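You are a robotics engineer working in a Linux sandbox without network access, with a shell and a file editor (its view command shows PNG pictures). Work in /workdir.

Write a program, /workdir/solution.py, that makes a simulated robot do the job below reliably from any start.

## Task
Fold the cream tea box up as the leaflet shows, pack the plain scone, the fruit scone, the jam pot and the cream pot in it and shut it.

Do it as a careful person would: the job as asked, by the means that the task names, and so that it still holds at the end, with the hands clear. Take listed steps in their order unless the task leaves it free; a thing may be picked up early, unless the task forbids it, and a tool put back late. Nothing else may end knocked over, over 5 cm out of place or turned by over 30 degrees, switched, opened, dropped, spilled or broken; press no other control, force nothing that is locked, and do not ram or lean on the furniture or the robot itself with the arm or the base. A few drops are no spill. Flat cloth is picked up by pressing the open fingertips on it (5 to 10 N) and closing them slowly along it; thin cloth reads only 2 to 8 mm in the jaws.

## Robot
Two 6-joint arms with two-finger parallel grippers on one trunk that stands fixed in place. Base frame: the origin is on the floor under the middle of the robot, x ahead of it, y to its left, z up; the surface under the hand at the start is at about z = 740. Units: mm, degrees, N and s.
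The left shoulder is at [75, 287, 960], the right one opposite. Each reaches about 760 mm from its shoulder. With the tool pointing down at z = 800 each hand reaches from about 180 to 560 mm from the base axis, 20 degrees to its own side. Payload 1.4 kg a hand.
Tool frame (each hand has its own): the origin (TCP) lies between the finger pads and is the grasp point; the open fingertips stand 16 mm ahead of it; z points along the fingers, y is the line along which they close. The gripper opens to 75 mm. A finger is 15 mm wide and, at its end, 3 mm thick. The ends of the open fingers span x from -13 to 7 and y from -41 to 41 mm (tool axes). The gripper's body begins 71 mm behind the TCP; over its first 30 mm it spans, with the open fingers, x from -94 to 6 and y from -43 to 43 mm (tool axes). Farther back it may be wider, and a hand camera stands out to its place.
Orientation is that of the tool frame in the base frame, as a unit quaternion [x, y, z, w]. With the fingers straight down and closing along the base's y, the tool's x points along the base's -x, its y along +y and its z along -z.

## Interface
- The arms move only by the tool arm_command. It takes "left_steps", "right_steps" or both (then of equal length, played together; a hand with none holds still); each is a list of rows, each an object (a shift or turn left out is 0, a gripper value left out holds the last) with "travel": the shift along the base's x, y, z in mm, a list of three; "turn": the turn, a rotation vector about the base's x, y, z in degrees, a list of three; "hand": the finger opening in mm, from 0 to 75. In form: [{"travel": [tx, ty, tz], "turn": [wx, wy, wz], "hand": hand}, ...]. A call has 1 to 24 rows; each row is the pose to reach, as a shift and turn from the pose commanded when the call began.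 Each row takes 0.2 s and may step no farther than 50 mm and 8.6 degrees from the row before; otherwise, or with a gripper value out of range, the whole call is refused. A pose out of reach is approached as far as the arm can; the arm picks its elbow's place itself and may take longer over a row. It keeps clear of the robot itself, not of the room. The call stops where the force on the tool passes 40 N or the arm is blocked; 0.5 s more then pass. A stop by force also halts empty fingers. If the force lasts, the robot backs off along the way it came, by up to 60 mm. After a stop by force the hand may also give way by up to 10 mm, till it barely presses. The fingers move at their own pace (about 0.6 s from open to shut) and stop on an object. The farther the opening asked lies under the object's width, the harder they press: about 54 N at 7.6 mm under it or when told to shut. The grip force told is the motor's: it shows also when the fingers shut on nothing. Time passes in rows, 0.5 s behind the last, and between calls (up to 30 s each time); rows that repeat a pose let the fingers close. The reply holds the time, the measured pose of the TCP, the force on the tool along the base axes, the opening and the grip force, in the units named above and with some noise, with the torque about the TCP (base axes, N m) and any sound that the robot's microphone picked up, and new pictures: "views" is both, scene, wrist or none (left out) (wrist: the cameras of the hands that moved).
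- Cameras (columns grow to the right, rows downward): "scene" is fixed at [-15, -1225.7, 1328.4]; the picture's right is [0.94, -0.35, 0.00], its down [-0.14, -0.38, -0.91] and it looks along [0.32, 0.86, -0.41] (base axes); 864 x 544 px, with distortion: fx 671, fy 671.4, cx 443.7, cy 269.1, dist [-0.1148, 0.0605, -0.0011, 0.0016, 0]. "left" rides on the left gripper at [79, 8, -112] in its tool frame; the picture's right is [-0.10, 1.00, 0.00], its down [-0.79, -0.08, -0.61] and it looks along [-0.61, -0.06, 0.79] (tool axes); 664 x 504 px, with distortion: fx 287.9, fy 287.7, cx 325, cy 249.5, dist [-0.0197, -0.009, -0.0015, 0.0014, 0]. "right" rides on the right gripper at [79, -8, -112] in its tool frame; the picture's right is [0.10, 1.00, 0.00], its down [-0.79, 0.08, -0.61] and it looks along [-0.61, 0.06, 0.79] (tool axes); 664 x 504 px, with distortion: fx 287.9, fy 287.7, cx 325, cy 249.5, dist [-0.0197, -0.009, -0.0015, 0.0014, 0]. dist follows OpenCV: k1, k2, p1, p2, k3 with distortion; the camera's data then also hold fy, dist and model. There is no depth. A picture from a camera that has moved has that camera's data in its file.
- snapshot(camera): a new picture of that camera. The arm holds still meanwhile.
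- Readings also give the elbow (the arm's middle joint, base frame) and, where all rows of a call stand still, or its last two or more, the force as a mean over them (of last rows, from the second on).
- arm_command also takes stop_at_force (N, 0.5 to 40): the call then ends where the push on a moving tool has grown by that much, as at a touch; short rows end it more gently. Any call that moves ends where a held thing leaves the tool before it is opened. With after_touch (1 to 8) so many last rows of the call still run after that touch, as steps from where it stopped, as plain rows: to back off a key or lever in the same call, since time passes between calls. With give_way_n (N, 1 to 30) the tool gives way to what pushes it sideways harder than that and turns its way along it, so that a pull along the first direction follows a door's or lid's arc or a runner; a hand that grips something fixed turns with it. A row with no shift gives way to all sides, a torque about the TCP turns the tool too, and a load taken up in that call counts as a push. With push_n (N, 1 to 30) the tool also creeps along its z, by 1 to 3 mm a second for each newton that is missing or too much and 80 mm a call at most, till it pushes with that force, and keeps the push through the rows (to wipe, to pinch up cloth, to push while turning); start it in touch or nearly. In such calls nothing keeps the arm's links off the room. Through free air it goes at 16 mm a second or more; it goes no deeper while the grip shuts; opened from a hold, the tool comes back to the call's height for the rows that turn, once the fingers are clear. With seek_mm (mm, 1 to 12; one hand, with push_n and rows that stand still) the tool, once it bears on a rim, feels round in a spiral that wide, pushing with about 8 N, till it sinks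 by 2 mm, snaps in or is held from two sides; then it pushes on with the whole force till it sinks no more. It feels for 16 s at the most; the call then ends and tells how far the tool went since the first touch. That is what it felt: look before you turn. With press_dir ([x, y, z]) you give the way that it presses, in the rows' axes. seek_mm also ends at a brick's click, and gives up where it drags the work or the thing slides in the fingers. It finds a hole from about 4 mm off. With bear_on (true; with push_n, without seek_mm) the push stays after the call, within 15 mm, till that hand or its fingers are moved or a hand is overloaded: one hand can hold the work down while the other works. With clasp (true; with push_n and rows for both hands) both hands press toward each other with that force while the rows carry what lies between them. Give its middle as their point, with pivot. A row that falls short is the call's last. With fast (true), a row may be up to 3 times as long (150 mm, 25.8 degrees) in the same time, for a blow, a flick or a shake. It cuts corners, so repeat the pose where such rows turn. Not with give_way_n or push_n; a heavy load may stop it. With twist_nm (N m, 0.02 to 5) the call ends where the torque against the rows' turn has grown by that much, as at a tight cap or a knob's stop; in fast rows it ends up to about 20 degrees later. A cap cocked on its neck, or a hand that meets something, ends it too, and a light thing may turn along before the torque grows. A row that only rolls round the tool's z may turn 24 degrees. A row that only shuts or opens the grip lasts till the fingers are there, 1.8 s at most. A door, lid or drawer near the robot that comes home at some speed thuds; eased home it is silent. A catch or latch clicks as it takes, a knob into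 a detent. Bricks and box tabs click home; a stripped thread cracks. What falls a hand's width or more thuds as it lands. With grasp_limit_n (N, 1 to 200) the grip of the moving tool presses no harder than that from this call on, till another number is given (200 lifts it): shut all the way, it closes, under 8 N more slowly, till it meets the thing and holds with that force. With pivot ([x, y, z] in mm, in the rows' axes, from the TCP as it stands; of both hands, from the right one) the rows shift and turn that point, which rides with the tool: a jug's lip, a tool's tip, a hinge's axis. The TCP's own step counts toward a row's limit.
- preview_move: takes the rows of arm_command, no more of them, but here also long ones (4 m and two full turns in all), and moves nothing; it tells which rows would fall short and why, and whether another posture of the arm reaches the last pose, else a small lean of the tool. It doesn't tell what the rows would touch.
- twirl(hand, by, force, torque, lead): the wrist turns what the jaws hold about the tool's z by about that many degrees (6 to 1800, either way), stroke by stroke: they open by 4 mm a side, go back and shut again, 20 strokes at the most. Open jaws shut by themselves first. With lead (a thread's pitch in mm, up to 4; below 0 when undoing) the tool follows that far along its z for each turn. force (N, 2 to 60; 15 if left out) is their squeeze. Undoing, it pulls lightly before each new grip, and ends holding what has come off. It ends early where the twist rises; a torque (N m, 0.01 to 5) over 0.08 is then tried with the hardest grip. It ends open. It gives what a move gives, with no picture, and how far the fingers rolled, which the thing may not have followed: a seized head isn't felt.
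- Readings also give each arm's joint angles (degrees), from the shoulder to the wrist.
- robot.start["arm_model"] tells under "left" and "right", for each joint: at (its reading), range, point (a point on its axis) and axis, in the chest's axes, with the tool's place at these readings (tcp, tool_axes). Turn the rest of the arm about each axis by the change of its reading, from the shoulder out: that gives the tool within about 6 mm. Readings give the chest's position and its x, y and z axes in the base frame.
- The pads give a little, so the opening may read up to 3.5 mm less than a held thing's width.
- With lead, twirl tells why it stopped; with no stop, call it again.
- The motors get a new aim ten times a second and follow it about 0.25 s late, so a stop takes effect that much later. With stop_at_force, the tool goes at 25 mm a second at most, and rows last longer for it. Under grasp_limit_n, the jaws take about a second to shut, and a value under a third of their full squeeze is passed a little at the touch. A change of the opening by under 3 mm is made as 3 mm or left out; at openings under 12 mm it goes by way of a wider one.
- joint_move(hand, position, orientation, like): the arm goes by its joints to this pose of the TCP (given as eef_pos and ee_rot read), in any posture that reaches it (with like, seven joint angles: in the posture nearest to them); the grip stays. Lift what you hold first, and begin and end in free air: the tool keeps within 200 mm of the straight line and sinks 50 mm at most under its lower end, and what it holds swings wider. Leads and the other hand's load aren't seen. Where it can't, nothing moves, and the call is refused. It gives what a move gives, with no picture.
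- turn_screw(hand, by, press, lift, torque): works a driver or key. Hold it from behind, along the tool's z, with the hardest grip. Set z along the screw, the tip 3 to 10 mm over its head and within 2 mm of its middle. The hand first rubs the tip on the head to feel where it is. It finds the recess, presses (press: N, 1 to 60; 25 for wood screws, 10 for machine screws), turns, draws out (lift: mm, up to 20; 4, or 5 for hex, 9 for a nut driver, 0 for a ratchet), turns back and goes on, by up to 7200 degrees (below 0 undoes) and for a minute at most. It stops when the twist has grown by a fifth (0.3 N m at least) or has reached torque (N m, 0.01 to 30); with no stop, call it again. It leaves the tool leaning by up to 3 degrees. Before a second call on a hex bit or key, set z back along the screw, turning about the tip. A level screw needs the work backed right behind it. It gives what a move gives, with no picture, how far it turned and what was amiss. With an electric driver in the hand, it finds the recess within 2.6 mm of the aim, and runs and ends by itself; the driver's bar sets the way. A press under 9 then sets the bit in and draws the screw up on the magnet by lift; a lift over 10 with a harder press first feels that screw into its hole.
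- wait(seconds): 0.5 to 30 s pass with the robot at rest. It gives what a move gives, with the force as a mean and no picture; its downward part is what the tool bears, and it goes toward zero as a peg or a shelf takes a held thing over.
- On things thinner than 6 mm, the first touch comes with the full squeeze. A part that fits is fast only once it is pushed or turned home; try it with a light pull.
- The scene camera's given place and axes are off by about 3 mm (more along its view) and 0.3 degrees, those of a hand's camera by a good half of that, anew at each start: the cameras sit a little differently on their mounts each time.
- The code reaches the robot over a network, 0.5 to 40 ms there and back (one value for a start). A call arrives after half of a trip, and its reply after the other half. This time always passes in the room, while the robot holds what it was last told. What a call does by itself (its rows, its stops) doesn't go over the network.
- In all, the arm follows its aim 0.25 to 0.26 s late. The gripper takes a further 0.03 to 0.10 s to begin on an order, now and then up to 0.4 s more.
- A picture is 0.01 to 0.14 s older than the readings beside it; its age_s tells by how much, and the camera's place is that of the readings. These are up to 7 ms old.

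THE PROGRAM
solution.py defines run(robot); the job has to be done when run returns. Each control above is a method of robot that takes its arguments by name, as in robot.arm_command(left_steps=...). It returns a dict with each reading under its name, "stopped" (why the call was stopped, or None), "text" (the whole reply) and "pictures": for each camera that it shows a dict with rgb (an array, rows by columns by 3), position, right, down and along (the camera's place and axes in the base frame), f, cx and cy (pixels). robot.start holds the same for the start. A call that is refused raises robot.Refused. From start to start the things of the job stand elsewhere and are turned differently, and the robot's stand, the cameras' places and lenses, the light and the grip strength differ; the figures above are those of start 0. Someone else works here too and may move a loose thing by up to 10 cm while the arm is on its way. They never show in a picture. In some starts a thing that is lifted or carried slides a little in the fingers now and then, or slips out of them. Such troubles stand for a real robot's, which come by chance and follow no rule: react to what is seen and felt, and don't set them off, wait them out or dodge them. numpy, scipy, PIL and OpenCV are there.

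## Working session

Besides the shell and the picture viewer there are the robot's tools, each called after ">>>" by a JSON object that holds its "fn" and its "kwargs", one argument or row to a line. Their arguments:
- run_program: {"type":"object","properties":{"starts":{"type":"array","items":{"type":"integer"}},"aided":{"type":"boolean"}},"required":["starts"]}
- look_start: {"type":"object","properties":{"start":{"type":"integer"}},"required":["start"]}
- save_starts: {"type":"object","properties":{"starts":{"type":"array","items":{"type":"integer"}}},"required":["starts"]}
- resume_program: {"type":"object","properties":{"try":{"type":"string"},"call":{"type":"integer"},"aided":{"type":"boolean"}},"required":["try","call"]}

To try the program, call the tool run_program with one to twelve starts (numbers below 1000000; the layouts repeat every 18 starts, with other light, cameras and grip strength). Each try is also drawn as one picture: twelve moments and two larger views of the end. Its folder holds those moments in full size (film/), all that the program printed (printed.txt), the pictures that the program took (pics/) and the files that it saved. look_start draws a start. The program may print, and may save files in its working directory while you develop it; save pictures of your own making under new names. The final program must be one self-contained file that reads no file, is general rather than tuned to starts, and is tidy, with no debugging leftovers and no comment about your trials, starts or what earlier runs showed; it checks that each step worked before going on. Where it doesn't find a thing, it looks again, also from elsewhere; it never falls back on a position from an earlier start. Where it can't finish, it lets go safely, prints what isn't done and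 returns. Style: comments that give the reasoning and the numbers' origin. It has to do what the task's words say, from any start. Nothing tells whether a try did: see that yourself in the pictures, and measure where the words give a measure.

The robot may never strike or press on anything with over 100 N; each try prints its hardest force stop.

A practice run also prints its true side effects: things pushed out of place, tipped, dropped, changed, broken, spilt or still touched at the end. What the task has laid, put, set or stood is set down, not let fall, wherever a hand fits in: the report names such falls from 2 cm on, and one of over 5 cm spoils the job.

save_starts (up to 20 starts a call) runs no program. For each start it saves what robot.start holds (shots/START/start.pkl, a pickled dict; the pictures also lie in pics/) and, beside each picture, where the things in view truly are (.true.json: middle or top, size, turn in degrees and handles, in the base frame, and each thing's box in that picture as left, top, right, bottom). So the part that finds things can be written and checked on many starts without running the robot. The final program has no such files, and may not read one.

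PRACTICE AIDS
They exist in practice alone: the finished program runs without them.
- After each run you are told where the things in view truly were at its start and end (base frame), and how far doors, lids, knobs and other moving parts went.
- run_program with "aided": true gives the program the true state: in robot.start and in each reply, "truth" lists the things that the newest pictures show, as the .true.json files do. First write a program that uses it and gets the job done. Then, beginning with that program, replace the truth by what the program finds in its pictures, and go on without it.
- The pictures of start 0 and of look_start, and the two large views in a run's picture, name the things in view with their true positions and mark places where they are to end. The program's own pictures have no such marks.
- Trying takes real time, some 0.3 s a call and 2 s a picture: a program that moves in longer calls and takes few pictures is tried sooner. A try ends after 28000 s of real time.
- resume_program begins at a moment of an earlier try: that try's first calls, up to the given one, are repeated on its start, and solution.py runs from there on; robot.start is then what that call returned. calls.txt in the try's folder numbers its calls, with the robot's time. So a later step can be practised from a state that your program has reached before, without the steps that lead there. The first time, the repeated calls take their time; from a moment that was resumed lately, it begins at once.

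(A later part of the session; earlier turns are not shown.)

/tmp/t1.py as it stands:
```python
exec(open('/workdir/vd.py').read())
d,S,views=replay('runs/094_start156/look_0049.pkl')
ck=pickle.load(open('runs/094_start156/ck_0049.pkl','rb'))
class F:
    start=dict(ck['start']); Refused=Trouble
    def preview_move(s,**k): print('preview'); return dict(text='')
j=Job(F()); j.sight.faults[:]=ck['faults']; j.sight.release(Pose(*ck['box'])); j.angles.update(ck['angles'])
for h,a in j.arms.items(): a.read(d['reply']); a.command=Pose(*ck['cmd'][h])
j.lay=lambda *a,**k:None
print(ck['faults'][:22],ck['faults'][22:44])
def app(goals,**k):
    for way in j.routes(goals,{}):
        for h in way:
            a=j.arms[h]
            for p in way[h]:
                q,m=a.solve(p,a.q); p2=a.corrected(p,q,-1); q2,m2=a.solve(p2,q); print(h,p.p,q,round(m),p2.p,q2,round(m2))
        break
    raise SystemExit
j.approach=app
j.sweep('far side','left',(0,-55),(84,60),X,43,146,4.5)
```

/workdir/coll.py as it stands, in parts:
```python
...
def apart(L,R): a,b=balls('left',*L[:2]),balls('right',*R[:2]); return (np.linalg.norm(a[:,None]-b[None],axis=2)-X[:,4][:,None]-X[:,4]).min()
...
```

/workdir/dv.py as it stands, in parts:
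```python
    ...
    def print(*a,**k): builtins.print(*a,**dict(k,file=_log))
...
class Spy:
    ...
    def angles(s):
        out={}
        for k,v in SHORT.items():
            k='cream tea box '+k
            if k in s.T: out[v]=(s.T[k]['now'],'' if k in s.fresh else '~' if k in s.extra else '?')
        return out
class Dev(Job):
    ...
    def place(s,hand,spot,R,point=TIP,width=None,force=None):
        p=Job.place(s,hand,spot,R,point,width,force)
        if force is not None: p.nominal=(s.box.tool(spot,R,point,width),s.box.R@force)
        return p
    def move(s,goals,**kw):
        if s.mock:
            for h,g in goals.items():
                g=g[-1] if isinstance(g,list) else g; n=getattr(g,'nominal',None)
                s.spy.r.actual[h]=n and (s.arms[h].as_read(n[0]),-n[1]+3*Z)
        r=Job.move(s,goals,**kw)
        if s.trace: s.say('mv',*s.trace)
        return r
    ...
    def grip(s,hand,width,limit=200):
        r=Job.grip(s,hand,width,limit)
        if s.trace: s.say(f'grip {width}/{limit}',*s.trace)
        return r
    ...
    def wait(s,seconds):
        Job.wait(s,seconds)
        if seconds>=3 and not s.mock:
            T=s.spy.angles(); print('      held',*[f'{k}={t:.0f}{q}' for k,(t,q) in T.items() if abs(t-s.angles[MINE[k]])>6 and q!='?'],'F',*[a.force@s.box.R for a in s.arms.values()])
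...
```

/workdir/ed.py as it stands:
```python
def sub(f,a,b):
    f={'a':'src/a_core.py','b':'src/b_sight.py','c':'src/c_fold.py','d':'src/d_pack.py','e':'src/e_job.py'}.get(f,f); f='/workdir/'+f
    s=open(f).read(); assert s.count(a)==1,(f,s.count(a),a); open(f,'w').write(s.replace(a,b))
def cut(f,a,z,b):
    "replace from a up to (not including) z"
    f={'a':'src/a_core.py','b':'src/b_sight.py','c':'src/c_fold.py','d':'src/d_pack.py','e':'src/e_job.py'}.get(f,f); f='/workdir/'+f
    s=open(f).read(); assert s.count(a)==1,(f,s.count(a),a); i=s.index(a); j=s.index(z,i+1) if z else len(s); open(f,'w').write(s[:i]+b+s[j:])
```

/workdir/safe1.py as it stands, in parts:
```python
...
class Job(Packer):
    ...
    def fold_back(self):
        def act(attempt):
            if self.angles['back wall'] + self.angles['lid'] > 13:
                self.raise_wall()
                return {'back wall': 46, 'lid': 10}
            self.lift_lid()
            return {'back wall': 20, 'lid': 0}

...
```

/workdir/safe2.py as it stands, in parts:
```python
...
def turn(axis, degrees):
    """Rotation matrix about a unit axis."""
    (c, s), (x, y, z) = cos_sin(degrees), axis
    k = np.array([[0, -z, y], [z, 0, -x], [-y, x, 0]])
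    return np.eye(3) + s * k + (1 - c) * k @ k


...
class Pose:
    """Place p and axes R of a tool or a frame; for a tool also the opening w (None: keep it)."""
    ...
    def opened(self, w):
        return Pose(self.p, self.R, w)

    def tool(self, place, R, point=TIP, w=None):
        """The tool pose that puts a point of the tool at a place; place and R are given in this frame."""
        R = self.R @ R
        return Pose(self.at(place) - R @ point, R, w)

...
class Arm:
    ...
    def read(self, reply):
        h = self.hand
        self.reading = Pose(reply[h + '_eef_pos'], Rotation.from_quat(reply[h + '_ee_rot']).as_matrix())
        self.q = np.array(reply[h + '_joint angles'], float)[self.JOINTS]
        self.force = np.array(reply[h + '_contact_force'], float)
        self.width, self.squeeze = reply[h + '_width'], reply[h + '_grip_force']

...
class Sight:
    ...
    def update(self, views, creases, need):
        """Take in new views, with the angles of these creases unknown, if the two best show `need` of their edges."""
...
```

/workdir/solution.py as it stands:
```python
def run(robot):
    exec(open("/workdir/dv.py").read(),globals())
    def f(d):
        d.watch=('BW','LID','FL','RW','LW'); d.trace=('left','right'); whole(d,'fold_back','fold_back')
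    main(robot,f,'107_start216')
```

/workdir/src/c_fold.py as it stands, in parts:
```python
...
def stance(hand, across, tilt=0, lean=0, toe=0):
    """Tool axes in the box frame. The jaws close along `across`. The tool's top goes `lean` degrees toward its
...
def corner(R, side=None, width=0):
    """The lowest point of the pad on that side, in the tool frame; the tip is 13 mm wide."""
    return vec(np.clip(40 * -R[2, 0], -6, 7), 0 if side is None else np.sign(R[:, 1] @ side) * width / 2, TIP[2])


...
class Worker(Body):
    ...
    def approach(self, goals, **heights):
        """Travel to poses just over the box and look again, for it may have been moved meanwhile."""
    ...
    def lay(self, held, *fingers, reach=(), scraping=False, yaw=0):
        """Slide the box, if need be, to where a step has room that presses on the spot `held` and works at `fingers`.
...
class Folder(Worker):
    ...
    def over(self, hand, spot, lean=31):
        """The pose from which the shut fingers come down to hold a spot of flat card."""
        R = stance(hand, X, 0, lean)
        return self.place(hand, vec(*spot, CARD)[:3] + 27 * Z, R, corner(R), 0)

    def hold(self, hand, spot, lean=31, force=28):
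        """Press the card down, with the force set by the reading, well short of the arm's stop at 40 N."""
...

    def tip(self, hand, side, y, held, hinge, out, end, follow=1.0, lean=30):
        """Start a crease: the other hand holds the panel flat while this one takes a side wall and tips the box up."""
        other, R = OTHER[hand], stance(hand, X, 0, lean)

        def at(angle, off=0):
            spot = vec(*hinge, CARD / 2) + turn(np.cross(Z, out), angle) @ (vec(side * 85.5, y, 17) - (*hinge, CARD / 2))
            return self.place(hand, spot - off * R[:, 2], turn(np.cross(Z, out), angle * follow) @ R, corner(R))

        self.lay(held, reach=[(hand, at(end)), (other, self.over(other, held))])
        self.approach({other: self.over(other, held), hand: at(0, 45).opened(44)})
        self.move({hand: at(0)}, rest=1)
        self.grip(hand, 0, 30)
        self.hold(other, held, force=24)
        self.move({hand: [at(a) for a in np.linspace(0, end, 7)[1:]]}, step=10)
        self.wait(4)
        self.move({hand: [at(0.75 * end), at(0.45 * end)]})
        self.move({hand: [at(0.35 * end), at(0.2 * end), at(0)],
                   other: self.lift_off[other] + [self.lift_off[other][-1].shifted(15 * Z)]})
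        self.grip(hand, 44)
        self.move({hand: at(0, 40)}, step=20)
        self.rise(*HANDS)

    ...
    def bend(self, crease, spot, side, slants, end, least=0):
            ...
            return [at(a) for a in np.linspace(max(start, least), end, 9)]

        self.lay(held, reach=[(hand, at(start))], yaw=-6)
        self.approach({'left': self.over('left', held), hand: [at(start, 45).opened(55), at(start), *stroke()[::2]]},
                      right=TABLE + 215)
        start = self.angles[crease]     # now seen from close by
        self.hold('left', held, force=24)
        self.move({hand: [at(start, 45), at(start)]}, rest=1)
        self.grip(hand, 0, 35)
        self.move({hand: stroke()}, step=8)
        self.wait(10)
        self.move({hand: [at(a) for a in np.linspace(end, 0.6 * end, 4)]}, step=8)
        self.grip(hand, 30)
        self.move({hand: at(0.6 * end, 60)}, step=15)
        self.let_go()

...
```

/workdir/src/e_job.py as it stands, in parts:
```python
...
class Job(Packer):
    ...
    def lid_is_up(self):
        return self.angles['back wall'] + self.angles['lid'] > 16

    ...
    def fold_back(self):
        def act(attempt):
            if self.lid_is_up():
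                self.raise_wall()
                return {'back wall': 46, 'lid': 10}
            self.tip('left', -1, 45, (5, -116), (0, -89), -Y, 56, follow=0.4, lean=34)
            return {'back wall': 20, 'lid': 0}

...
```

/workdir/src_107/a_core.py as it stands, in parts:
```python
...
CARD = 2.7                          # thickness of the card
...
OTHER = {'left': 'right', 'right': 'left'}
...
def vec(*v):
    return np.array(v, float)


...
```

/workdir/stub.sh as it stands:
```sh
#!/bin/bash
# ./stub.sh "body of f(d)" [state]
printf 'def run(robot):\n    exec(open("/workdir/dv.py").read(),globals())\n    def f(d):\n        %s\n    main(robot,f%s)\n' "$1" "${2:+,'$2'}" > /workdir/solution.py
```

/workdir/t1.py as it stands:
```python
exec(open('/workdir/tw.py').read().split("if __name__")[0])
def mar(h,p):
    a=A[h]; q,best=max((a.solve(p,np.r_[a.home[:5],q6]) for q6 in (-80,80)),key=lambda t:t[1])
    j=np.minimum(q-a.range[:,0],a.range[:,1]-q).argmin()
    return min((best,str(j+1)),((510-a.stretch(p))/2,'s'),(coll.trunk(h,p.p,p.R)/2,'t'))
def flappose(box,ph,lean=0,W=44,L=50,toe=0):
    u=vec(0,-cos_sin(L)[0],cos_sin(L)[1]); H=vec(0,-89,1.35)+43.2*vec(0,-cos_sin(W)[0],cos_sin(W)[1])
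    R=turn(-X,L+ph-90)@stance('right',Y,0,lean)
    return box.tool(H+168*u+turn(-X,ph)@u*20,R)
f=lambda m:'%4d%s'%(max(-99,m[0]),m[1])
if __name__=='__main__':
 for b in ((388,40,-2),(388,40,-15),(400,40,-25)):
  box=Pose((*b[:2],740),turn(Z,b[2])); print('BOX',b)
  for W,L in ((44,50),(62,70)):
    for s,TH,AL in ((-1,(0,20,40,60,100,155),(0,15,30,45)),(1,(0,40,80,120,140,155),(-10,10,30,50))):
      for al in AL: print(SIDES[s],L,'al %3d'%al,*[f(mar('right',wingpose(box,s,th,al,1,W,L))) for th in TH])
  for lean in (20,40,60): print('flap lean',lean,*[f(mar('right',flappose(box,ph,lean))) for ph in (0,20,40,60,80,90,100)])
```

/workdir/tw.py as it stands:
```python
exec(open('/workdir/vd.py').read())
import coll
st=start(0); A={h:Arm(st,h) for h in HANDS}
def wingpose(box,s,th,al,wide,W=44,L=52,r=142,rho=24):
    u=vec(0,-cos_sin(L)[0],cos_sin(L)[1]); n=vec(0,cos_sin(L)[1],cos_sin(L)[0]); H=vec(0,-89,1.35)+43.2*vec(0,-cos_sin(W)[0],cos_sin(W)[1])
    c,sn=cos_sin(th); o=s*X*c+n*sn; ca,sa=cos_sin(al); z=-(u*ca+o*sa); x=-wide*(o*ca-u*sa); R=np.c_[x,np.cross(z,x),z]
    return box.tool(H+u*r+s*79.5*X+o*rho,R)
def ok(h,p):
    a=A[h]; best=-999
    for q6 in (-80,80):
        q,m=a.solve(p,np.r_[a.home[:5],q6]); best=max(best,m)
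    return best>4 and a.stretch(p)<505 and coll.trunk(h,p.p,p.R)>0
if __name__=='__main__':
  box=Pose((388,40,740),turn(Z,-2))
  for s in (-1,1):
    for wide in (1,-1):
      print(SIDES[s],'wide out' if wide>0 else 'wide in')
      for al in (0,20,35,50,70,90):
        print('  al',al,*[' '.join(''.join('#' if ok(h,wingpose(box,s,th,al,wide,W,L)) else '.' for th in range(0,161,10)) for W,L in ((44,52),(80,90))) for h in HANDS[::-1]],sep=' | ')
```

>>> {"fn": "resume_program", "kwargs": {
  "try": "107_start216",
  "call": 224,
  "aided": true
}}

```text
start 216: the program ran to its end; ended at 558 s after 95 calls; force stops 0; side effects: none; picture: runs/108_start216/film.png
truly, at the start (base frame, mm): cream tea box middle [443.0, 8.0, 741.0], turned 176.0 degrees; plain scone middle [447.0, 347.0, 760.0], turned 157.0 degrees; cream tea box inside top [442.0, 6.0, 743.0], turned 176.0 degrees; fruit scone middle [530.0, 312.0, 760.0], turned -163.0 degrees; jam pot middle [465.0, -460.0, 760.0], turned 110.0 degrees; cream pot middle [380.0, -490.0, 759.0], turned 110.0 degrees; cream tea box right front ear middle [344.0, 127.0, 741.0], turned to -0.0 degrees (shut 90.0, open 0.0); cream tea box right side middle [337.0, 15.0, 741.0], turned to 0.0 degrees (shut 90.0, open 0.0); cream tea box front wall middle [450.0, 118.0, 741.0], turned to -0.0 degrees (shut 90.0, open 0.0); cream tea box wall top middle [451.0, 143.0, 741.0], turned to 0.0 degrees (shut 90.0, open 0.0); cream tea box inner wall middle [453.0, 168.0, 741.0], turned to 0.0 degrees (shut 90.0, open 0.0); cream tea box right lid wing middle [333.0, -205.0, 741.0], turned to 0.0 degrees (shut 90.0, open 0.0); cream tea box right back ear middle [330.0, -95.0, 741.0], turned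 to 0.0 degrees (shut 90.0, open 0.0); cream tea box lid middle [429.0, -208.0, 741.0], turned to 0.0 degrees (shut 90.0, open 0.0); cream tea box back wall middle [436.0, -103.0, 741.0], turned to -0.0 degrees (shut 90.0, open 0.0); cream tea box left front ear middle [555.0, 114.0, 741.0], turned to -0.0 degrees (shut 90.0, open 0.0)
truly, at the end (base frame, mm): cream tea box middle [404.0, 4.0, 741.0], turned -179.0 degrees; plain scone middle [447.0, 347.0, 760.0], turned 157.0 degrees; cream tea box inside top [404.0, 2.0, 743.0], turned -179.0 degrees; fruit scone middle [530.0, 312.0, 760.0], turned -163.0 degrees; jam pot middle [465.0, -460.0, 760.0], turned 110.0 degrees; cream pot middle [380.0, -490.0, 759.0], turned 110.0 degrees; cream tea box wall top middle [402.0, 90.0, 785.0], turned to 88.9 degrees (shut 90.0, open 0.0); cream tea box lid middle [407.0, -209.0, 769.0], turned to -0.7 degrees (shut 90.0, open 0.0); cream tea box right lid wing middle [311.0, -214.0, 770.0], turned to 1.1 degrees (shut 90.0, open 0.0); cream tea box right side middle [319.0, 3.0, 763.0], turned to 89.3 degrees (shut 90.0, open 0.0); cream tea box right front ear middle [345.0, 89.0, 763.0], turned to 89.5 degrees (shut 90.0, open 0.0); cream tea box inner wall middle [402.0, 86.0, 763.0], turned to 90.1 degrees (shut 90.0, open 0.0); cream tea box front wall middle [402.0, 93.0, 763.0], turned to 89.3 degrees (shut 90.0, open 0.0); cream tea box lid flap middle [409.0, -308.0, 790.0], turned to 0.0 degrees (shut 90.0, open 0.0); cream tea box right back ear middle [345.0, -84.0, 763.0], turned to 86.8 degrees (shut 90.0, open 0.0); cream tea box left side middle [488.0, 6.0, 763.0], turned to 89.0 degrees (shut 90.0, open 0.0)
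truly, parts that move: cream tea box right front ear turns from 90 (shut) to 0 (open) degrees: -0 at the start, -27.9 to 140.3 on the way, 89.5 at the end; cream tea box right side turns from 90 (shut) to 0 (open) degrees: 0 at the start, -0.1 to 146.5 on the way, 89.3 at the end; cream tea box front wall turns from 90 (shut) to 0 (open) degrees: -0 at the start, -0.1 to 90.6 on the way, 89.3 at the end; cream tea box wall top turns from 90 (shut) to 0 (open) degrees: 0 at the start, -0.4 to 97.4 on the way, 88.9 at the end; cream tea box inner wall turns from 90 (shut) to 0 (open) degrees: 0 at the start, 0 to 109.6 on the way, 90.1 at the end; cream tea box right lid wing turns from 90 (shut) to 0 (open) degrees: 0 at the start, 0 to 4.1 on the way, 1.1 at the end; cream tea box right back ear turns from 90 (shut) to 0 (open) degrees: 0 at the start, -27.9 to 147.8 on the way, 86.8 at the end; cream tea box lid turns from 90 (shut) to 0 (open) degrees: 0 at the start, -0.8 to 13.8 on the way, -0.7 at the end
FAILED Trouble('could not raise the back wall')
```

```bash
cd /workdir && cut -c1-210 runs/108_start216/log.txt | head -40
```

```text
resumed inspect 387.2 387.3
224 387s TIP left -1 45 56
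226 392s mv L[-84.5  66.3  57.1] F[0.  1.  0.6] w43.9 R[   4.8 -110.6   34. ] F[-0.7  0.6  1.3] w0.0 BW=0.0 LID=-0.0 FL=0.0? RW=1.2? LW=1.2 tb[1.3 3.4] 
228 392s    approach  [94 80] box[390.9  31.9] 0.4 err[-1.5 -3. ] 0.2 RS=90/89 LS=90/89? RFE=90/90 LFE=90/90? RBE=88/88 LBE=94/94 FW=89/89 WT=88/89 IW=91/90 LW=4/1
229 393s mv L[-85.1  40.8  20. ] F[-0.3  0.6  1.1] w43.9 R[   4.5 -111.1   33.9] F[-0.  -0.1  0.3] w0.0 BW=0.0 LID=-0.0 FL=0.0? RW=1.2? LW=1.2 tb[1.5 3. ] 
230 396s grip 0/30 L[-84.7  40.4  19.9] F[-0.6  0.   0.6] w2.3 R[   4.3 -111.2   33.8] F[-0.8  0.1  0.1] w0.0 BW=0.0 LID=-0.0 FL=0.0? RW=1.2? LW=1.2 tb[0.5 3. ] 
231 398s mv L[-84.4  40.5  20.2] F[ 0.9 -0.3 -0.5] w2.3 R[   2.1 -113.6    3.3] F[ 1.7 -0.1 16.9] w0.0 BW=0.0 LID=0.1 FL=0.0? RW=1.2? LW=1.2 tb[1.5 4. ] 
232 399s mv L[-84.3  40.5  20.2] F[ 0.7 -1.  -0.6] w2.3 R[  -1.7 -115.5    1. ] F[ 1.8  0.1 21.5] w0.0 BW=0.0 LID=0.1 FL=0.0? RW=1.2? LW=1.2 tb[1.5 4. ] 
233 403s mv L[-84.5 -16.9 117.1] F[-1.7  6.7 -8.3] w2.3 R[  -2.7 -115.8    2.4] F[-0.6 -2.6 26.6] w0.0 BW=32.0 LID=13.8 FL=0.0? RW=1.2? LW=1.2? tb[  1.8 -24. ] 
      held BW=32 LID=14 F [ 0.6  2.3 -8.6] [-0.5 -2.5 26.1]
235 410s mv L[-83.8  15.7  77.4] F[ 1.1 -0.4  4.4] w2.3 R[  -1.9 -114.4    1.1] F[ 1.4 -0.7 21.9] w0.0 BW=27.6 LID=0.6 FL=0.0? RW=1.2? LW=1.1 tb[ 1.3 -6. ] 
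236 412s mv L[-82.8  32.5  25. ] F[-0.9  1.1  4.8] w2.3 R[   4.7 -109.2   31.7] F[-0.2  0.1 -1.2] w0.0 BW=11.4 LID=-0.6 FL=0.0? RW=1.2? LW=1.1? tb[ 3.3 -4.1] 
237 413s grip 44/200 L[-85.5  39.5  20.8] F[-0.5  0.3  0.7] w44.6 R[   4.7 -109.1   31.7] F[ 1.3  0.8 -1.1] w0.0 BW=11.0 LID=-0.7 FL=0.0? RW=1.2? LW=1.1? tb[ 3.3 -4.1] 
238 414s mv L[-85.   62.9  52.3] F[ 0.5 -0.3 -1.7] w44.6 R[   4.8 -109.1   31.7] F[ 0.1 -0.2 -1.3] w0.0 BW=11.0 LID=-0.7 FL=0.0? RW=1.2? LW=1.1? tb[ 3.3 -4.1] 
239 415s mv L[-84.2  64.3  66.6] F[ 0.7  0.1 -1.9] w44.6 R[   4.1 -108.2   65.6] F[-0.3  0.2 -1.3] w0.0 BW=11.0 LID=-0.7 FL=0.0? RW=1.2? LW=1.1? tb[ 3.3 -4.1] 
241 419s mv L[-37.6  20.9 120.9] F[-0.9 -0.2  0.5] w74.9 R[ -39.7 -219.   121.4] F[-1.6  0.1  0.1] w74.6 BW=11.7~ LID=-0.7 FL=0.0 RW=1.2 LW=1.1? tb[ 3.3 -4.1] 
243 419s    inspect  [87 88] box[392.6  25.2] 0.2 err[-1.6 -2.6] -0.1 BW=9/12~
243 419s TIP left -1 45 56
245 427s mv L[-85.1  65.5  57.8] F[-0.  -0.9  1.4] w43.9 R[   4.4 -109.9   33.2] F[-0.8  0.3  0.5] w0.0 BW=11.0 LID=-0.7 FL=0.0? RW=1.2? LW=1.1 tb[1.6 2.6] 
247 427s    approach  [87 79] box[392.2  25.4] 0.3 err[-2.  -2.3] 0.1 LW=5/1
248 428s mv L[-85.4  40.1  20.1] F[-0.9  1.1  1.3] w43.9 R[   4.5 -110.2   33.1] F[-0.4 -1.1  0.6] w0.0 BW=11.0 LID=-0.7 FL=0.0? RW=1.2? LW=1.1 tb[2.  2.3] 
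249 431s grip 0/30 L[-85.2  39.7  19.7] F[ 1.6 -0.5  0.1] w2.3 R[   4.5 -110.2   33.1] F[-0.1 -0.3  0.9] w0.0 BW=10.9 LID=-0.8 FL=0.0? RW=1.2? LW=1.1 tb[1.1 3.4] 
250 433s mv L[-84.9  39.8  19.7] F[-0.4  0.1  0. ] w2.3 R[   2.9 -112.9    3.2] F[-0.8 -2.4 16.7] w0.0 BW=0.0 LID=0.1 FL=0.0? RW=1.2? LW=1.1 tb[1.1 3.4] 
251 434s mv L[-84.9  39.8  19.7] F[0.  0.3 0.2] w2.3 R[  -1.  -114.4    0.6] F[ 0.1 -2.1 25.9] w0.0 BW=0.0 LID=0.1 FL=0.0? RW=1.2? LW=1.1 tb[1.1 3.4] 
252 438s mv L[-84.8 -16.4 116.7] F[ -1.3   5.1 -10.7] w2.3 R[  -2.3 -115.4    0.9] F[-0.4 -3.7 26.3] w0.0 BW=32.6 LID=12.9 FL=0.0? RW=1.2? LW=1.1? tb[  1.5 -24.6] 
      held BW=33 LID=13 F [-0.1  3.9 -9. ] [-1.5 -2.1 26.5]
254 445s mv L[-84.7  15.4  77. ] F[ 0.1 -0.3  4.5] w2.3 R[  -1.1 -113.9    0.8] F[ 0.8 -2.1 24.3] w0.0 BW=27.4 LID=0.7 FL=0.0? RW=1.2? LW=1.1? tb[ 0.8 -6.6] 
255 447s mv L[-82.2  31.8  24. ] F[-0.9  0.7  4.4] w2.3 R[   4.  -110.5   31.4] F[-0.5  0.2 -1. ] w0.0 BW=11.4 LID=-0.6 FL=0.0? RW=1.2? LW=1.1? tb[ 2.9 -5.7] 
256 448s grip 44/200 L[-84.6  37.4  20.8] F[-0.7  0.3  0.2] w44.2 R[   4.  -110.5   31.4] F[ 0.7  0.5 -1. ] w0.0 BW=10.8 LID=-0.7 FL=0.0? RW=1.2? LW=1.1? tb[ 2.9 -5.7] 
257 449s mv L[-85.1  62.4  51.3] F[ 0.3 -1.3 -1.2] w44.2 R[   4.1 -110.5   31.4] F[ 0.   0.6 -1. ] w0.0 BW=10.8 LID=-0.7 FL=0.0? RW=1.2? LW=1.1? tb[ 2.9 -5.7] 
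258 450s mv L[-85.1  62.6  66.5] F[ 0.2 -0.3 -2.2] w44.2 R[   1.7 -112.2   66.3] F[ 0.9 -0.3 -1.9] w0.0 BW=10.8 LID=-0.7 FL=0.0? RW=1.2? LW=1.1? tb[ 2.9 -5.7] 
260 454s mv L[-36.5  20.5 120.3] F[-1.4  1.  -0.6] w74.9 R[ -38.3 -219.1  121. ] F[-2.3  0.   0.5] w74.9 BW=11.7~ LID=-0.7 FL=0.0 RW=1.2 LW=1.1? tb[ 2.9 -5.7] 
262 454s    inspect  [86 88] box[394.7  17.5] 0.1 err[-0.4 -2.3] -0.1
262 454s TIP left -1 45 56
264 461s mv L[-85.6  65.7  57.9] F[ 0.1 -0.7  1.3] w43.9 R[   5.3 -110.1   34.5] F[-0.3 -0.8  0.8] w0.0 BW=10.8 LID=-0.7 FL=0.0? RW=1.2? LW=1.1 tb[0.4 2.3] 
266 461s    approach  [88 80] box[394.1  17.8] 0.3 err[-1. -2.] 0.1
267 463s mv L[-85.3  40.2  20.9] F[-0.7  0.6  1.5] w43.9 R[   5.  -110.4   33.9] F[-0.8  0.1 -0.2] w0.0 BW=10.8 LID=-0.7 FL=0.0? RW=1.2? LW=1.1 tb[1. 2.] 
268 466s grip 0/30 L[-84.1  40.1  20.9] F[-0.4  0.7  1.1] w2.3 R[   4.9 -110.4   33.9] F[-1.  -0.6  0.6] w0.0 BW=10.8 LID=-0.8 FL=0.0? RW=1.2? LW=1.1 tb[2.  1.9] 
269 468s mv L[-83.9  40.4  20.8] F[-0.7  0.2  1.1] w2.3 R[   3.4 -113.     3.5] F[ 0.9 -1.1 16.8] w0.0 BW=0.1 LID=0.0 FL=0.0? RW=1.2? LW=1.1 tb[2.  1.9] 
270 469s mv L[-83.8  40.4  20.8] F[ 0.2 -0.6  0.7] w2.3 R[  -0.  -114.6    0.7] F[ 0.6 -0.4 24. ] w0.0 BW=0.1 LID=0.1 FL=0.0? RW=1.2? LW=1.1 tb[2.  1.9] 
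```

```bash
cd /workdir && cat > t2.py <<'E'
exec(open('/workdir/t1.py').read().rsplit("if __name__",1)[0])
coll.W.update(left=3,right=0)
for b in ((380,15,0),(400,80,-6),(400,15,-6),(380,80,0)):
  box=Pose((*b[:2],740),turn(Z,b[2])); out=-Y; hinge=(0,-89)
  Rr=stance('right',X,0,31); right=box.tool((5,-116,2.7),Rr,corner(Rr))
  for y,lean,follow in ((45,34,1),(45,45,1),(62,45,1),(62,45,.8)):
    R=stance('left',X,0,lean); o=[]
    for angle in (0,30,45,56):
        spot = vec(*hinge, CARD / 2) + turn(np.cross(Z, out), angle) @ (vec(-85.5, y, 17) - (*hinge, CARD / 2))
        p=box.tool(spot,turn(np.cross(Z,out),angle*follow)@R,corner(R))
        o+=[f(mar('left',p))+'/%d'%coll.apart((p.p,p.R),(right.p,right.R))]
    print(b,y,lean,follow,*o)
E
python3 t2.py
```

```text
(380, 15, 0) 45 34 1   393/75   404/18   154/-27  -104/-34
(380, 15, 0) 45 45 1   323/89   46t/30   284/9    84/-44
(380, 15, 0) 62 45 1   313/103   47t/43   274/25    74/-28
(380, 15, 0) 62 45 0.8   313/103   46t/53   374/42   214/12
(400, 80, -6) 45 34 1   413/75   434/18   254/-17    94/-42
(400, 80, -6) 45 45 1   393/89   504/30   344/20   204/-20
(400, 80, -6) 62 45 1   366/103   484/43   324/31   184/-5
(400, 80, -6) 62 45 0.8   366/103   514/53   384/42   274/18
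(400, 15, -6) 45 34 1   463/75   394/18   164/-16   -54/-34
(400, 15, -6) 45 45 1   413/89   484/30   284/15   104/-36
(400, 15, -6) 62 45 1   403/103   474/43   274/31    84/-20
(400, 15, -6) 62 45 0.8   403/103   524/53   354/42   214/16
(380, 80, 0) 45 34 1   323/75   444/18   244/-15    74/-37
(380, 80, 0) 45 45 1   283/89   46t/30   344/15   184/-33
(380, 80, 0) 62 45 1   283/103   47t/43   324/31   174/-17
(380, 80, 0) 62 45 0.8   283/103   46t/53   404/42   274/16
```

```bash
cd /workdir && python3 - <<'E'
exec(open('/workdir/ed.py').read())
sub('e',"self.tip('left', -1, 45, (5, -116), (0, -89), -Y, 56, follow=0.4, lean=34)","self.tip('left', -1, 62, (5, -116), (0, -89), -Y, 52, follow=0.85, lean=45)")
sub('c',"self.grip(hand, 0, 35)","self.grip(hand, 0, 25)")
E
./stub.sh "d.watch=('BW','LID','FL','RW','LW'); d.trace=('right',); d.trust=25; d.work=lambda *a,tries=0:Job.work(d,*a,tries=2); whole(d,'fold_back','fold_flap')" 107_start216
```

```text
(no output)
```

>>> {"fn": "resume_program", "kwargs": {
  "try": "107_start216",
  "call": 224,
  "aided": true
}}

```text
start 216: the program ran to its end; ended at 474 s after 52 calls; force stops 0; side effects: none; picture: runs/109_start216/film.png
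truly, at the start (base frame, mm): cream tea box middle [443.0, 8.0, 741.0], turned 176.0 degrees; plain scone middle [447.0, 347.0, 760.0], turned 157.0 degrees; cream tea box inside top [442.0, 6.0, 743.0], turned 176.0 degrees; fruit scone middle [530.0, 312.0, 760.0], turned -163.0 degrees; jam pot middle [465.0, -460.0, 760.0], turned 110.0 degrees; cream pot middle [380.0, -490.0, 759.0], turned 110.0 degrees; cream tea box right front ear middle [344.0, 127.0, 741.0], turned to -0.0 degrees (shut 90.0, open 0.0); cream tea box right side middle [337.0, 15.0, 741.0], turned to 0.0 degrees (shut 90.0, open 0.0); cream tea box front wall middle [450.0, 118.0, 741.0], turned to -0.0 degrees (shut 90.0, open 0.0); cream tea box wall top middle [451.0, 143.0, 741.0], turned to 0.0 degrees (shut 90.0, open 0.0); cream tea box inner wall middle [453.0, 168.0, 741.0], turned to 0.0 degrees (shut 90.0, open 0.0); cream tea box right lid wing middle [333.0, -205.0, 741.0], turned to 0.0 degrees (shut 90.0, open 0.0); cream tea box right back ear middle [330.0, -95.0, 741.0], turned to 0.0 degrees (shut 90.0, open 0.0); cream tea box lid middle [429.0, -208.0, 741.0], turned to 0.0 degrees (shut 90.0, open 0.0); cream tea box back wall middle [436.0, -103.0, 741.0], turned to -0.0 degrees (shut 90.0, open 0.0); cream tea box left front ear middle [555.0, 114.0, 741.0], turned to -0.0 degrees (shut 90.0, open 0.0)
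truly, at the end (base frame, mm): cream tea box middle [396.0, -24.0, 741.0], turned 176.0 degrees; plain scone middle [447.0, 347.0, 760.0], turned 157.0 degrees; cream tea box inside top [396.0, -26.0, 743.0], turned 176.0 degrees; fruit scone middle [530.0, 312.0, 760.0], turned -163.0 degrees; jam pot middle [465.0, -460.0, 760.0], turned 110.0 degrees; cream pot middle [380.0, -490.0, 759.0], turned 110.0 degrees; cream tea box wall top middle [402.0, 62.0, 785.0], turned to 87.2 degrees (shut 90.0, open 0.0); cream tea box right front ear middle [345.0, 66.0, 763.0], turned to 89.5 degrees (shut 90.0, open 0.0); cream tea box inner wall middle [402.0, 58.0, 764.0], turned to 91.8 degrees (shut 90.0, open 0.0); cream tea box front wall middle [402.0, 65.0, 763.0], turned to 89.3 degrees (shut 90.0, open 0.0); cream tea box right back ear middle [330.0, -107.0, 763.0], turned to 87.2 degrees (shut 90.0, open 0.0); cream tea box right side middle [312.0, -18.0, 763.0], turned to 89.1 degrees (shut 90.0, open 0.0); cream tea box back wall middle [388.0, -135.0, 742.0], turned to 0.1 degrees (shut 90.0, open 0.0); cream tea box lid middle [381.0, -240.0, 742.0], turned to -0.2 degrees (shut 90.0, open 0.0); cream tea box right lid wing middle [285.0, -236.0, 742.0], turned to 1.2 degrees (shut 90.0, open 0.0); cream tea box left back ear middle [450.0, -112.0, 763.0], turned to 94.2 degrees (shut 90.0, open 0.0)
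truly, parts that move: cream tea box right front ear turns from 90 (shut) to 0 (open) degrees: -0 at the start, -0 to 90.9 on the way, 89.5 at the end; cream tea box right side turns from 90 (shut) to 0 (open) degrees: 0 at the start, 0 to 89.2 on the way, 89.1 at the end; cream tea box front wall turns from 90 (shut) to 0 (open) degrees: -0 at the start, -0 to 90.6 on the way, 89.3 at the end; cream tea box wall top turns from 90 (shut) to 0 (open) degrees: 0 at the start, 0 to 89 on the way, 87.2 at the end; cream tea box inner wall turns from 90 (shut) to 0 (open) degrees: 0 at the start, 0 to 91.8 on the way, 91.8 at the end; cream tea box right lid wing turns from 90 (shut) to 0 (open) degrees: 0 at the start, 0 to 1.2 on the way, 1.2 at the end; cream tea box right back ear turns from 90 (shut) to 0 (open) degrees: 0 at the start, 0 to 87.5 on the way, 87.2 at the end; cream tea box lid turns from 90 (shut) to 0 (open) degrees: 0 at the start, -0.2 to 0.1 on the way, -0.2 at the end
FAILED Trouble('could not raise the back wall')
```

```bash
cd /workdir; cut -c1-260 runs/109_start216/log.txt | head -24
```

```text
resumed inspect 387.2 387.3
224 387s TIP left -1 62 52
226 392s mv R[   4.5 -110.9   33.9] F[-0.6  0.   1.1] w0.0 BW=0.0 LID=-0.0 FL=0.0? RW=1.2? LW=1.2 tb[1.3 3.4] 
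228 392s    approach  [77 79] box[391.   31.5] 0.5 err[-1.4 -3.4] 0.3 RS=90/89 LS=90/89? RFE=90/90 LFE=90/90? RBE=88/88 LBE=94/94 FW=89/89 WT=88/89 IW=91/90 LW=3/1
229 394s mv R[   4.  -111.1   33.8] F[-0.9 -0.4  0.7] w0.0 BW=-0.0 LID=0.0 FL=0.0? RW=1.2? LW=1.2? tb[ 16. -52.] 
230 396s grip 0/30 R[   3.9 -111.1   33.7] F[-0.5 -0.6  1.6] w0.0 BW=-0.1 LID=0.1 FL=0.0? RW=1.2? LW=1.2? tb[ 12.9 -57. ] 
231 398s mv R[   1.6 -113.5    3.4] F[ 0.2 -1.1 17.5] w0.0 BW=0.1 LID=-0.1 FL=0.0? RW=1.2? LW=1.2? tb[ 12.9 -57. ] 
232 399s mv R[  -2.2 -114.9    1. ] F[ 1.3 -2.  20.5] w0.0 BW=0.1 LID=-0.1 FL=0.0? RW=1.2? LW=1.2? tb[ 12.9 -57. ] 
233 403s mv R[  -2.4 -114.9    1. ] F[ 1.  -0.3 22. ] w0.0 BW=0.2 LID=-0.1 FL=0.0? RW=1.2? LW=1.2? tb[ 12.9 -57. ] 
      held F [-1.3  1.4 -1. ] [-0.  -1.6 22.1]
235 410s mv R[  -2.3 -114.9    1. ] F[ 1.7 -1.2 22.2] w0.0 BW=0.2 LID=-0.1 FL=0.0? RW=1.2? LW=1.2? tb[ 12.9 -57. ] 
236 412s mv R[   4.8 -109.4   31.8] F[ 1.6  0.4 -1.7] w0.0 BW=0.1 LID=-0.1 FL=0.0? RW=1.2? LW=1.2? tb[ 12.9 -57. ] 
237 413s grip 44/200 R[   5.  -109.4   32.2] F[ 1.8  0.4 -0.7] w0.0 BW=0.1 LID=-0.1 FL=0.0? RW=1.2? LW=1.2? tb[ 12.9 -57. ] 
238 414s mv R[   5.  -109.4   32.2] F[ 1.8  0.7 -1. ] w0.0 BW=0.1 LID=-0.1 FL=0.0? RW=1.2? LW=1.2? tb[ 12.9 -57. ] 
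239 415s mv R[   4.4 -108.7   66.1] F[ 4.3  0.6 -2.4] w0.0 BW=0.1 LID=-0.1 FL=0.0? RW=1.2? LW=1.2? tb[ 12.9 -57. ] 
241 419s mv R[ -39.4 -219.2  121.5] F[-0.9  0.5  0.9] w74.6 BW=0.1 LID=-0.1 FL=0.0? RW=1.2 LW=1.2? tb[ 12.9 -57. ] 
243 419s    inspect  [92 84] box[402.7 -28.6] -5.3 err[-1.4 -3.3] 0.2
243 419s TIP left -1 62 52
243 419s HAUL [386.  32.] 44
245 429s mv R[ -34.4 -163.5  121.3] F[-1.4  0.2  0.3] w74.6 BW=0.1 LID=-0.1 FL=0.0? RW=1.2 LW=1.2? tb[1.4 3.3] 
247 429s    approach  [86 86] box[402.8 -27.9] -5.3 err[-1.3 -2.7] 0.2
248 431s mv R[ -34.5 -164.3  121.4] F[-0.5 -0.5  0.8] w74.6 BW=0.1 LID=-0.1 FL=0.0? RW=1.2 LW=1.2? tb[1.3 2.7] 
249 434s grip 0/30 R[ -34.5 -164.3  121.3] F[-0.6 -0.1 -0.4] w74.6 BW=-0.1 LID=-0.0 FL=0.0? RW=1.2 LW=1.2? tb[-0.8  3.5] 
250 436s mv R[ -34.5 -164.2  121.3] F[-0.3  1.1 -0.2] w74.6 BW=0.9~ LID=0.0 FL=0.0 RW=1.2 LW=1.2? tb[-24.2  59.9] 
```

```bash
cd /workdir && cat > t2.py <<'E'
exec(open('/workdir/t1.py').read().rsplit("if __name__",1)[0])
coll.W.update(left=3,right=0)
for hx,away,side in ((5,31,-1),(15,31,-1),(15,42,-1),(-15,42,1),(-15,31,1)):
  for y,lean,follow,angle in ((42,42,.85,52),(42,42,1,48),(42,42,.75,52)):
    o=[]
    for b in ((380,15,0),(400,80,-6),(400,15,-6),(380,80,0)):
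        box=Pose((*b[:2],740),turn(Z,b[2])); out=-Y; hinge=(0,-89)
        Rr=stance('right',X,0,away); right=box.tool((hx,-116,2.7),Rr,corner(Rr)); R=stance('left',X,0,lean)
        spot = vec(*hinge, CARD / 2) + turn(np.cross(Z, out), angle) @ (vec(side*85.5, y, 17) - (*hinge, CARD / 2))
        p=box.tool(spot,turn(np.cross(Z,out),angle*follow)@R,corner(R))
        o+=[f(mar('left',p))+'/%d'%coll.apart((p.p,p.R),(right.p,right.R))]
    print(hx,away,side,y,lean,follow,angle,*o)
E
python3 t2.py
```

```text
5 31 -1 42 42 0.85 52   224/-11   294/6   224/0   294/3
5 31 -1 42 42 1 48   194/-19   284/-4   204/-7   274/-5
5 31 -1 42 42 0.75 52   284/8   344/23   284/20   344/20
15 31 -1 42 42 0.85 52   224/-8   294/10   224/0   294/3
15 31 -1 42 42 1 48   194/-17   284/0   204/-8   274/-5
15 31 -1 42 42 0.75 52   284/10   344/26   284/19   344/23
15 42 -1 42 42 0.85 52   224/21   294/31   224/31   294/31
15 42 -1 42 42 1 48   194/12   284/26   204/23   274/26
15 42 -1 42 42 0.75 52   284/35   344/35   284/35   344/35
-15 42 1 42 42 0.85 52  -284/16   -5s/7  -384/11    1s/9
-15 42 1 42 42 1 48  -304/15   -74/9  -364/11    0s/10
-15 42 1 42 42 0.75 52  -184/27    0s/17  -324/22    7s/20
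-15 31 1 42 42 0.85 52  -284/-23   -5s/-19  -384/-24    1s/-23
-15 31 1 42 42 1 48  -304/-20   -74/-13  -364/-19    0s/-17
-15 31 1 42 42 0.75 52  -184/-11    0s/-16  -324/-15    7s/-16
```

```bash
cd /workdir && python3 - <<'E'
exec(open('/workdir/ed.py').read())
sub('e',"self.tip('left', -1, 62, (5, -116), (0, -89), -Y, 52, follow=0.85, lean=45)","self.tip('left', -1, 42, (10, -116), (0, -89), -Y, 48, lean=42, away=42)")
cut('c',"    def tip(self,","        self.wait(4)",'''    def tip(self, hand, side, y, held, hinge, out, end, lean=30, away=31):
        """Start a crease: the other hand holds the panel flat while this one takes a side wall and tips the box up."""
        other, R, hinge = OTHER[hand], stance(hand, X, 0, lean), vec(*hinge, CARD / 2)

        def at(angle, off=0):
            tipped = turn(np.cross(Z, out), angle)
            spot = hinge + tipped @ (vec(side * 85.5, y, 17) - hinge)
            return self.place(hand, spot - off * R[:, 2], tipped @ R, corner(R))

        self.lay(held, reach=[(hand, at(end)), (other, self.over(other, held, away))])
        self.approach({other: self.over(other, held, away), hand: at(0, 45).opened(44)})
        self.move({hand: at(0)}, rest=1)
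        self.grip(hand, 0, 30)
        self.hold(other, held, away, 24)
        self.move({hand: [at(a) for a in np.linspace(0, end, 7)[1:]]}, step=10)
''')
E

```

```text
(no output)
```

>>> {"fn": "resume_program", "kwargs": {
  "try": "107_start216",
  "call": 224,
  "aided": true
}}

```text
start 216: the program ran to its end; ended at 455 s after 38 calls; force stops 0; side effects: none; picture: runs/110_start216/film.png
truly, at the start (base frame, mm): cream tea box middle [443.0, 8.0, 741.0], turned 176.0 degrees; plain scone middle [447.0, 347.0, 760.0], turned 157.0 degrees; cream tea box inside top [442.0, 6.0, 743.0], turned 176.0 degrees; fruit scone middle [530.0, 312.0, 760.0], turned -163.0 degrees; jam pot middle [465.0, -460.0, 760.0], turned 110.0 degrees; cream pot middle [380.0, -490.0, 759.0], turned 110.0 degrees; cream tea box right front ear middle [344.0, 127.0, 741.0], turned to -0.0 degrees (shut 90.0, open 0.0); cream tea box right side middle [337.0, 15.0, 741.0], turned to 0.0 degrees (shut 90.0, open 0.0); cream tea box front wall middle [450.0, 118.0, 741.0], turned to -0.0 degrees (shut 90.0, open 0.0); cream tea box wall top middle [451.0, 143.0, 741.0], turned to 0.0 degrees (shut 90.0, open 0.0); cream tea box inner wall middle [453.0, 168.0, 741.0], turned to 0.0 degrees (shut 90.0, open 0.0); cream tea box right lid wing middle [333.0, -205.0, 741.0], turned to 0.0 degrees (shut 90.0, open 0.0); cream tea box right back ear middle [330.0, -95.0, 741.0], turned to 0.0 degrees (shut 90.0, open 0.0); cream tea box lid middle [429.0, -208.0, 741.0], turned to 0.0 degrees (shut 90.0, open 0.0); cream tea box back wall middle [436.0, -103.0, 741.0], turned to -0.0 degrees (shut 90.0, open 0.0); cream tea box left front ear middle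 [555.0, 114.0, 741.0], turned to -0.0 degrees (shut 90.0, open 0.0)
truly, at the end (base frame, mm): cream tea box middle [391.0, 41.0, 741.0], turned -178.0 degrees; plain scone middle [447.0, 347.0, 760.0], turned 157.0 degrees; cream tea box inside top [391.0, 39.0, 743.0], turned -178.0 degrees; fruit scone middle [530.0, 312.0, 760.0], turned -163.0 degrees; jam pot middle [465.0, -460.0, 760.0], turned 110.0 degrees; cream pot middle [380.0, -490.0, 759.0], turned 110.0 degrees; cream tea box lid middle [400.0, -170.0, 777.0], turned to -1.3 degrees (shut 90.0, open 0.0); cream tea box right lid wing middle [304.0, -177.0, 778.0], turned to 1.2 degrees (shut 90.0, open 0.0); cream tea box wall top middle [388.0, 127.0, 785.0], turned to 88.9 degrees (shut 90.0, open 0.0); cream tea box lid flap middle [404.0, -267.0, 804.0], turned to 0.0 degrees (shut 90.0, open 0.0); cream tea box right side middle [307.0, 37.0, 763.0], turned to 89.7 degrees (shut 90.0, open 0.0); cream tea box right front ear middle [331.0, 124.0, 763.0], turned to 89.5 degrees (shut 90.0, open 0.0); cream tea box inner wall middle [388.0, 123.0, 763.0], turned to 90.1 degrees (shut 90.0, open 0.0); cream tea box front wall middle [388.0, 130.0, 763.0], turned to 89.3 degrees (shut 90.0, open 0.0); cream tea box right back ear middle [335.0, -49.0, 763.0], turned to 86.9 degrees (shut 90.0, open 0.0); cream tea box left side middle [475.0, 44.0, 763.0], turned to 89.0 degrees (shut 90.0, open 0.0)
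truly, parts that move: cream tea box right front ear turns from 90 (shut) to 0 (open) degrees: -0 at the start, -0 to 89.5 on the way, 89.5 at the end; cream tea box right side turns from 90 (shut) to 0 (open) degrees: 0 at the start, 0 to 89.7 on the way, 89.7 at the end; cream tea box front wall turns from 90 (shut) to 0 (open) degrees: -0 at the start, -0 to 89.3 on the way, 89.3 at the end; cream tea box wall top turns from 90 (shut) to 0 (open) degrees: 0 at the start, 0 to 89 on the way, 88.9 at the end; cream tea box inner wall turns from 90 (shut) to 0 (open) degrees: 0 at the start, 0 to 90.1 on the way, 90.1 at the end; cream tea box right lid wing turns from 90 (shut) to 0 (open) degrees: 0 at the start, 0 to 1.2 on the way, 1.2 at the end; cream tea box right back ear turns from 90 (shut) to 0 (open) degrees: 0 at the start, 0 to 87.5 on the way, 86.9 at the end; cream tea box lid turns from 90 (shut) to 0 (open) degrees: 0 at the start, -1.3 to 0.2 on the way, -1.3 at the end
FAILED Trouble('could not raise the back wall')
```

```bash
cd /workdir && cut -c1-200 runs/110_start216/log.txt | sed -E 's/ +/ /g; s/tb\[.*//' | head -90
```

```text
resumed inspect 387.2 387.3
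224 387s TIP left -1 42 48
226 391s mv R[ 9.5 -110.4 35.7] F[-1. -0.1 1.1] w0.0 BW=0.0 LID=-0.0 FL=0.0? RW=1.2? LW=1.2 
228 391s approach [82 77] box[391. 31.5] 0.5 err[-1.4 -3.3] 0.3 RS=90/89 LS=90/89? RFE=90/90 LFE=90/90? RBE=89/88 LBE=95/94 FW=89/89 WT=88/89 IW=91/90 LW=3/1
229 393s mv R[ 9.2 -110.7 35.6] F[-1.3 -0.5 0.7] w0.0 BW=0.0 LID=-0.0 FL=0.0? RW=1.2? LW=1.2 
230 396s grip 0/30 R[ 9.5 -111.1 35.4] F[-0.7 -0.5 1.7] w0.0 BW=-0.2 LID=0.0 FL=0.0? RW=1.2? LW=1.2 
231 398s mv R[ 5.4 -112.7 4.1] F[-0.9 -0.4 14.9] w0.0 BW=-0.0 LID=0.2 FL=0.0? RW=1.2 LW=1.2 
232 400s mv R[ 1.8 -114.7 1.2] F[ 1.8 -0.3 23.6] w0.0 BW=-0.0 LID=0.2 FL=0.0? RW=1.2 LW=1.2 
233 404s mv R[ 1.8 -114.8 1.2] F[ 2.4 0.9 22.9] w0.0 BW=47.5 LID=0.2 FL=0.0? RW=1.2? LW=1.1 
 held BW=48 F [-0.5 3.4 1.7] [ 0.5 -0.2 23.2]
235 410s mv R[ 1.8 -114.8 1.2] F[ 1.6 -0.2 23.4] w0.0 BW=21.3 LID=0.2 FL=0.0? RW=1.2? LW=1.1 
236 413s mv R[ 9.1 -110.2 33.2] F[-0.8 0. -1.6] w0.0 BW=16.4 LID=-0.7 FL=0.0? RW=1.2 LW=1.1 
237 414s grip 44/200 R[ 9.2 -110.2 33.2] F[ 0. 0.1 -1.4] w0.0 BW=16.6 LID=-1.0 FL=0.0? RW=1.2 LW=1.1 
238 415s mv R[ 9.2 -110.1 33.2] F[ 0.8 -0.4 -0.7] w0.0 BW=16.6 LID=-1.0 FL=0.0? RW=1.2 LW=1.1 
239 416s mv R[ 8.4 -109.5 65.9] F[ 0. 0.2 -1.3] w0.0 BW=16.6 LID=-1.0 FL=0.0? RW=1.2 LW=1.1 
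241 420s mv R[ -39.8 -219. 121.8] F[-1.9 -0.6 0.8] w74.9 BW=17.2~ LID=-1.0 FL=0.0 RW=1.2 LW=1.1? 
243 420s inspect [88 85] box[390.9 32. ] 0.9 err[-1.5 -3.8] 0.1 BW=16/17~
243 420s TIP left -1 42 48
245 427s mv R[ 9.8 -110.3 34.6] F[-0.3 0.3 0.6] w0.0 BW=16.6 LID=-1.0 FL=0.0? RW=1.2? LW=1.1 
247 427s approach [68 74] box[390.5 32.4] 1.0 err[-1.9 -3.4] 0.3
248 429s mv R[ 9.8 -110.9 34.5] F[-0.1 -0.6 2.2] w0.0 BW=16.6 LID=-1.0 FL=0.0? RW=1.2 LW=1.1 
249 432s grip 0/30 R[ 9.7 -110.9 34.4] F[-0.5 0.2 1.1] w0.0 BW=16.6 LID=-1.1 FL=0.0? RW=1.2 LW=1.1 
250 434s mv R[ 7.7 -113.1 4. ] F[ 0.2 -0.5 14.8] w0.0 BW=0.0 LID=0.0 FL=0.0? RW=1.2? LW=1.1 
251 435s mv R[ 3.5 -114.1 0.9] F[ 2.2 -1.2 25.2] w0.0 BW=0.0 LID=0.1 FL=0.0? RW=1.2? LW=1.1 
252 439s mv R[ 3.5 -114.1 0.9] F[ 2.1 -1.2 24.9] w0.0 BW=47.7 LID=0.1 FL=0.0? RW=1.2? LW=1.1 
 held BW=48 F [-2.1 1.5 2.5] [ 0.3 -1.4 25.4]
254 445s mv R[ 3.5 -114. 0.9] F[ 1.2 -2.1 25.2] w0.0 BW=21.6 LID=0.1 FL=0.0? RW=1.2? LW=1.1 
255 448s mv R[ 8.7 -110.5 33.6] F[ 0.4 0.2 -1.7] w0.0 BW=16.7 LID=-0.8 FL=0.0? RW=1.2 LW=1.1 
256 449s grip 44/200 R[ 8.7 -110.5 33.6] F[ 0.5 0.5 -1.9] w0.0 BW=17.0 LID=-1.3 FL=0.0? RW=1.2 LW=1.1 
257 450s mv R[ 8.7 -110.4 33.7] F[-0.5 -0.9 -0.5] w0.0 BW=17.0 LID=-1.3 FL=0.0? RW=1.2 LW=1.1 
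258 451s mv R[ 6.5 -112. 66.3] F[-0.5 -0.3 -1.3] w0.0 BW=17.0 LID=-1.3 FL=0.0? RW=1.2 LW=1.1 
260 455s mv R[ -40.3 -219.6 121.5] F[-1.9 -1.5 0.7] w74.9 BW=17.2~ LID=-1.3 FL=0.0 RW=1.2 LW=1.1? 
262 455s inspect [86 83] box[389.4 33. ] 1.4 err[-1. -2.9] 0.1 RBE=86/87
Traceback (most recent call last):
 File "<string>", line 10, in main
 File "solution.py", line 4, in f
 d.watch=('BW','LID','FL','RW','LW'); d.trace=('right',); d.trust=25; d.work=lambda *a,tries=0:Job.work(d,*a,tries=2); whole(d,'fold_back','fold_flap')
 ~~~~~^^^^^^^^^^^^^^^^^^^^^^^^^^^
 File "<string>", line 174, in whole
 File "/workdir/src/e_job.py", line 121, in fold_back
 self.work('raise the back wall', lambda: self.angles['back wall'] > 34, act, 'back wall', 'lid', tries=5)
 ~~~~~~~~~^^^^^^^^^^^^^^^^^^^^^^^^^^^^^^^^^^^^^^^^^^^^^^^^^^^^^^^^^^^^^^^^^^^^^^^^^^^^^^^^^^^^^^^^^^^^^^^^
 File "solution.py", line 4, in <lambda>
 d.watch=('BW','LID','FL','RW','LW'); d.trace=('right',); d.trust=25; d.work=lambda *a,tries=0:Job.work(d,*a,tries=2); whole(d,'fold_back','fold_flap')
 ~~~~~~~~^^^^^^^^^^^^^^
 File "/workdir/src/e_job.py", line 22, in work
 raise Trouble(f'could not {what}')
<run_path>.Trouble: could not raise the back wall
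```

```bash
cd /workdir && python3 - <<'E'
exec(open('/workdir/ed.py').read())
sub('e',"-Y, 48, lean=42, away=42)\n            return {'back wall': 20, 'lid': 0}","-Y, 50, lean=42, away=42)\n            return {'back wall': 18, 'lid': 0}")
sub('e',"self.angles['lid'] > 16","self.angles['lid'] > 13")
sub('c',"        self.wait(4)\n","        self.wait(6)\n")
E
./stub.sh "d.watch=('BW','LID','FL','RW','LW'); d.trace=('right',); d.trust=25; d.work=lambda *a,tries=0:Job.work(d,*a,tries=2); whole(d,'fold_back','fold_flap')" 110_start216
```

```text
(no output)
```

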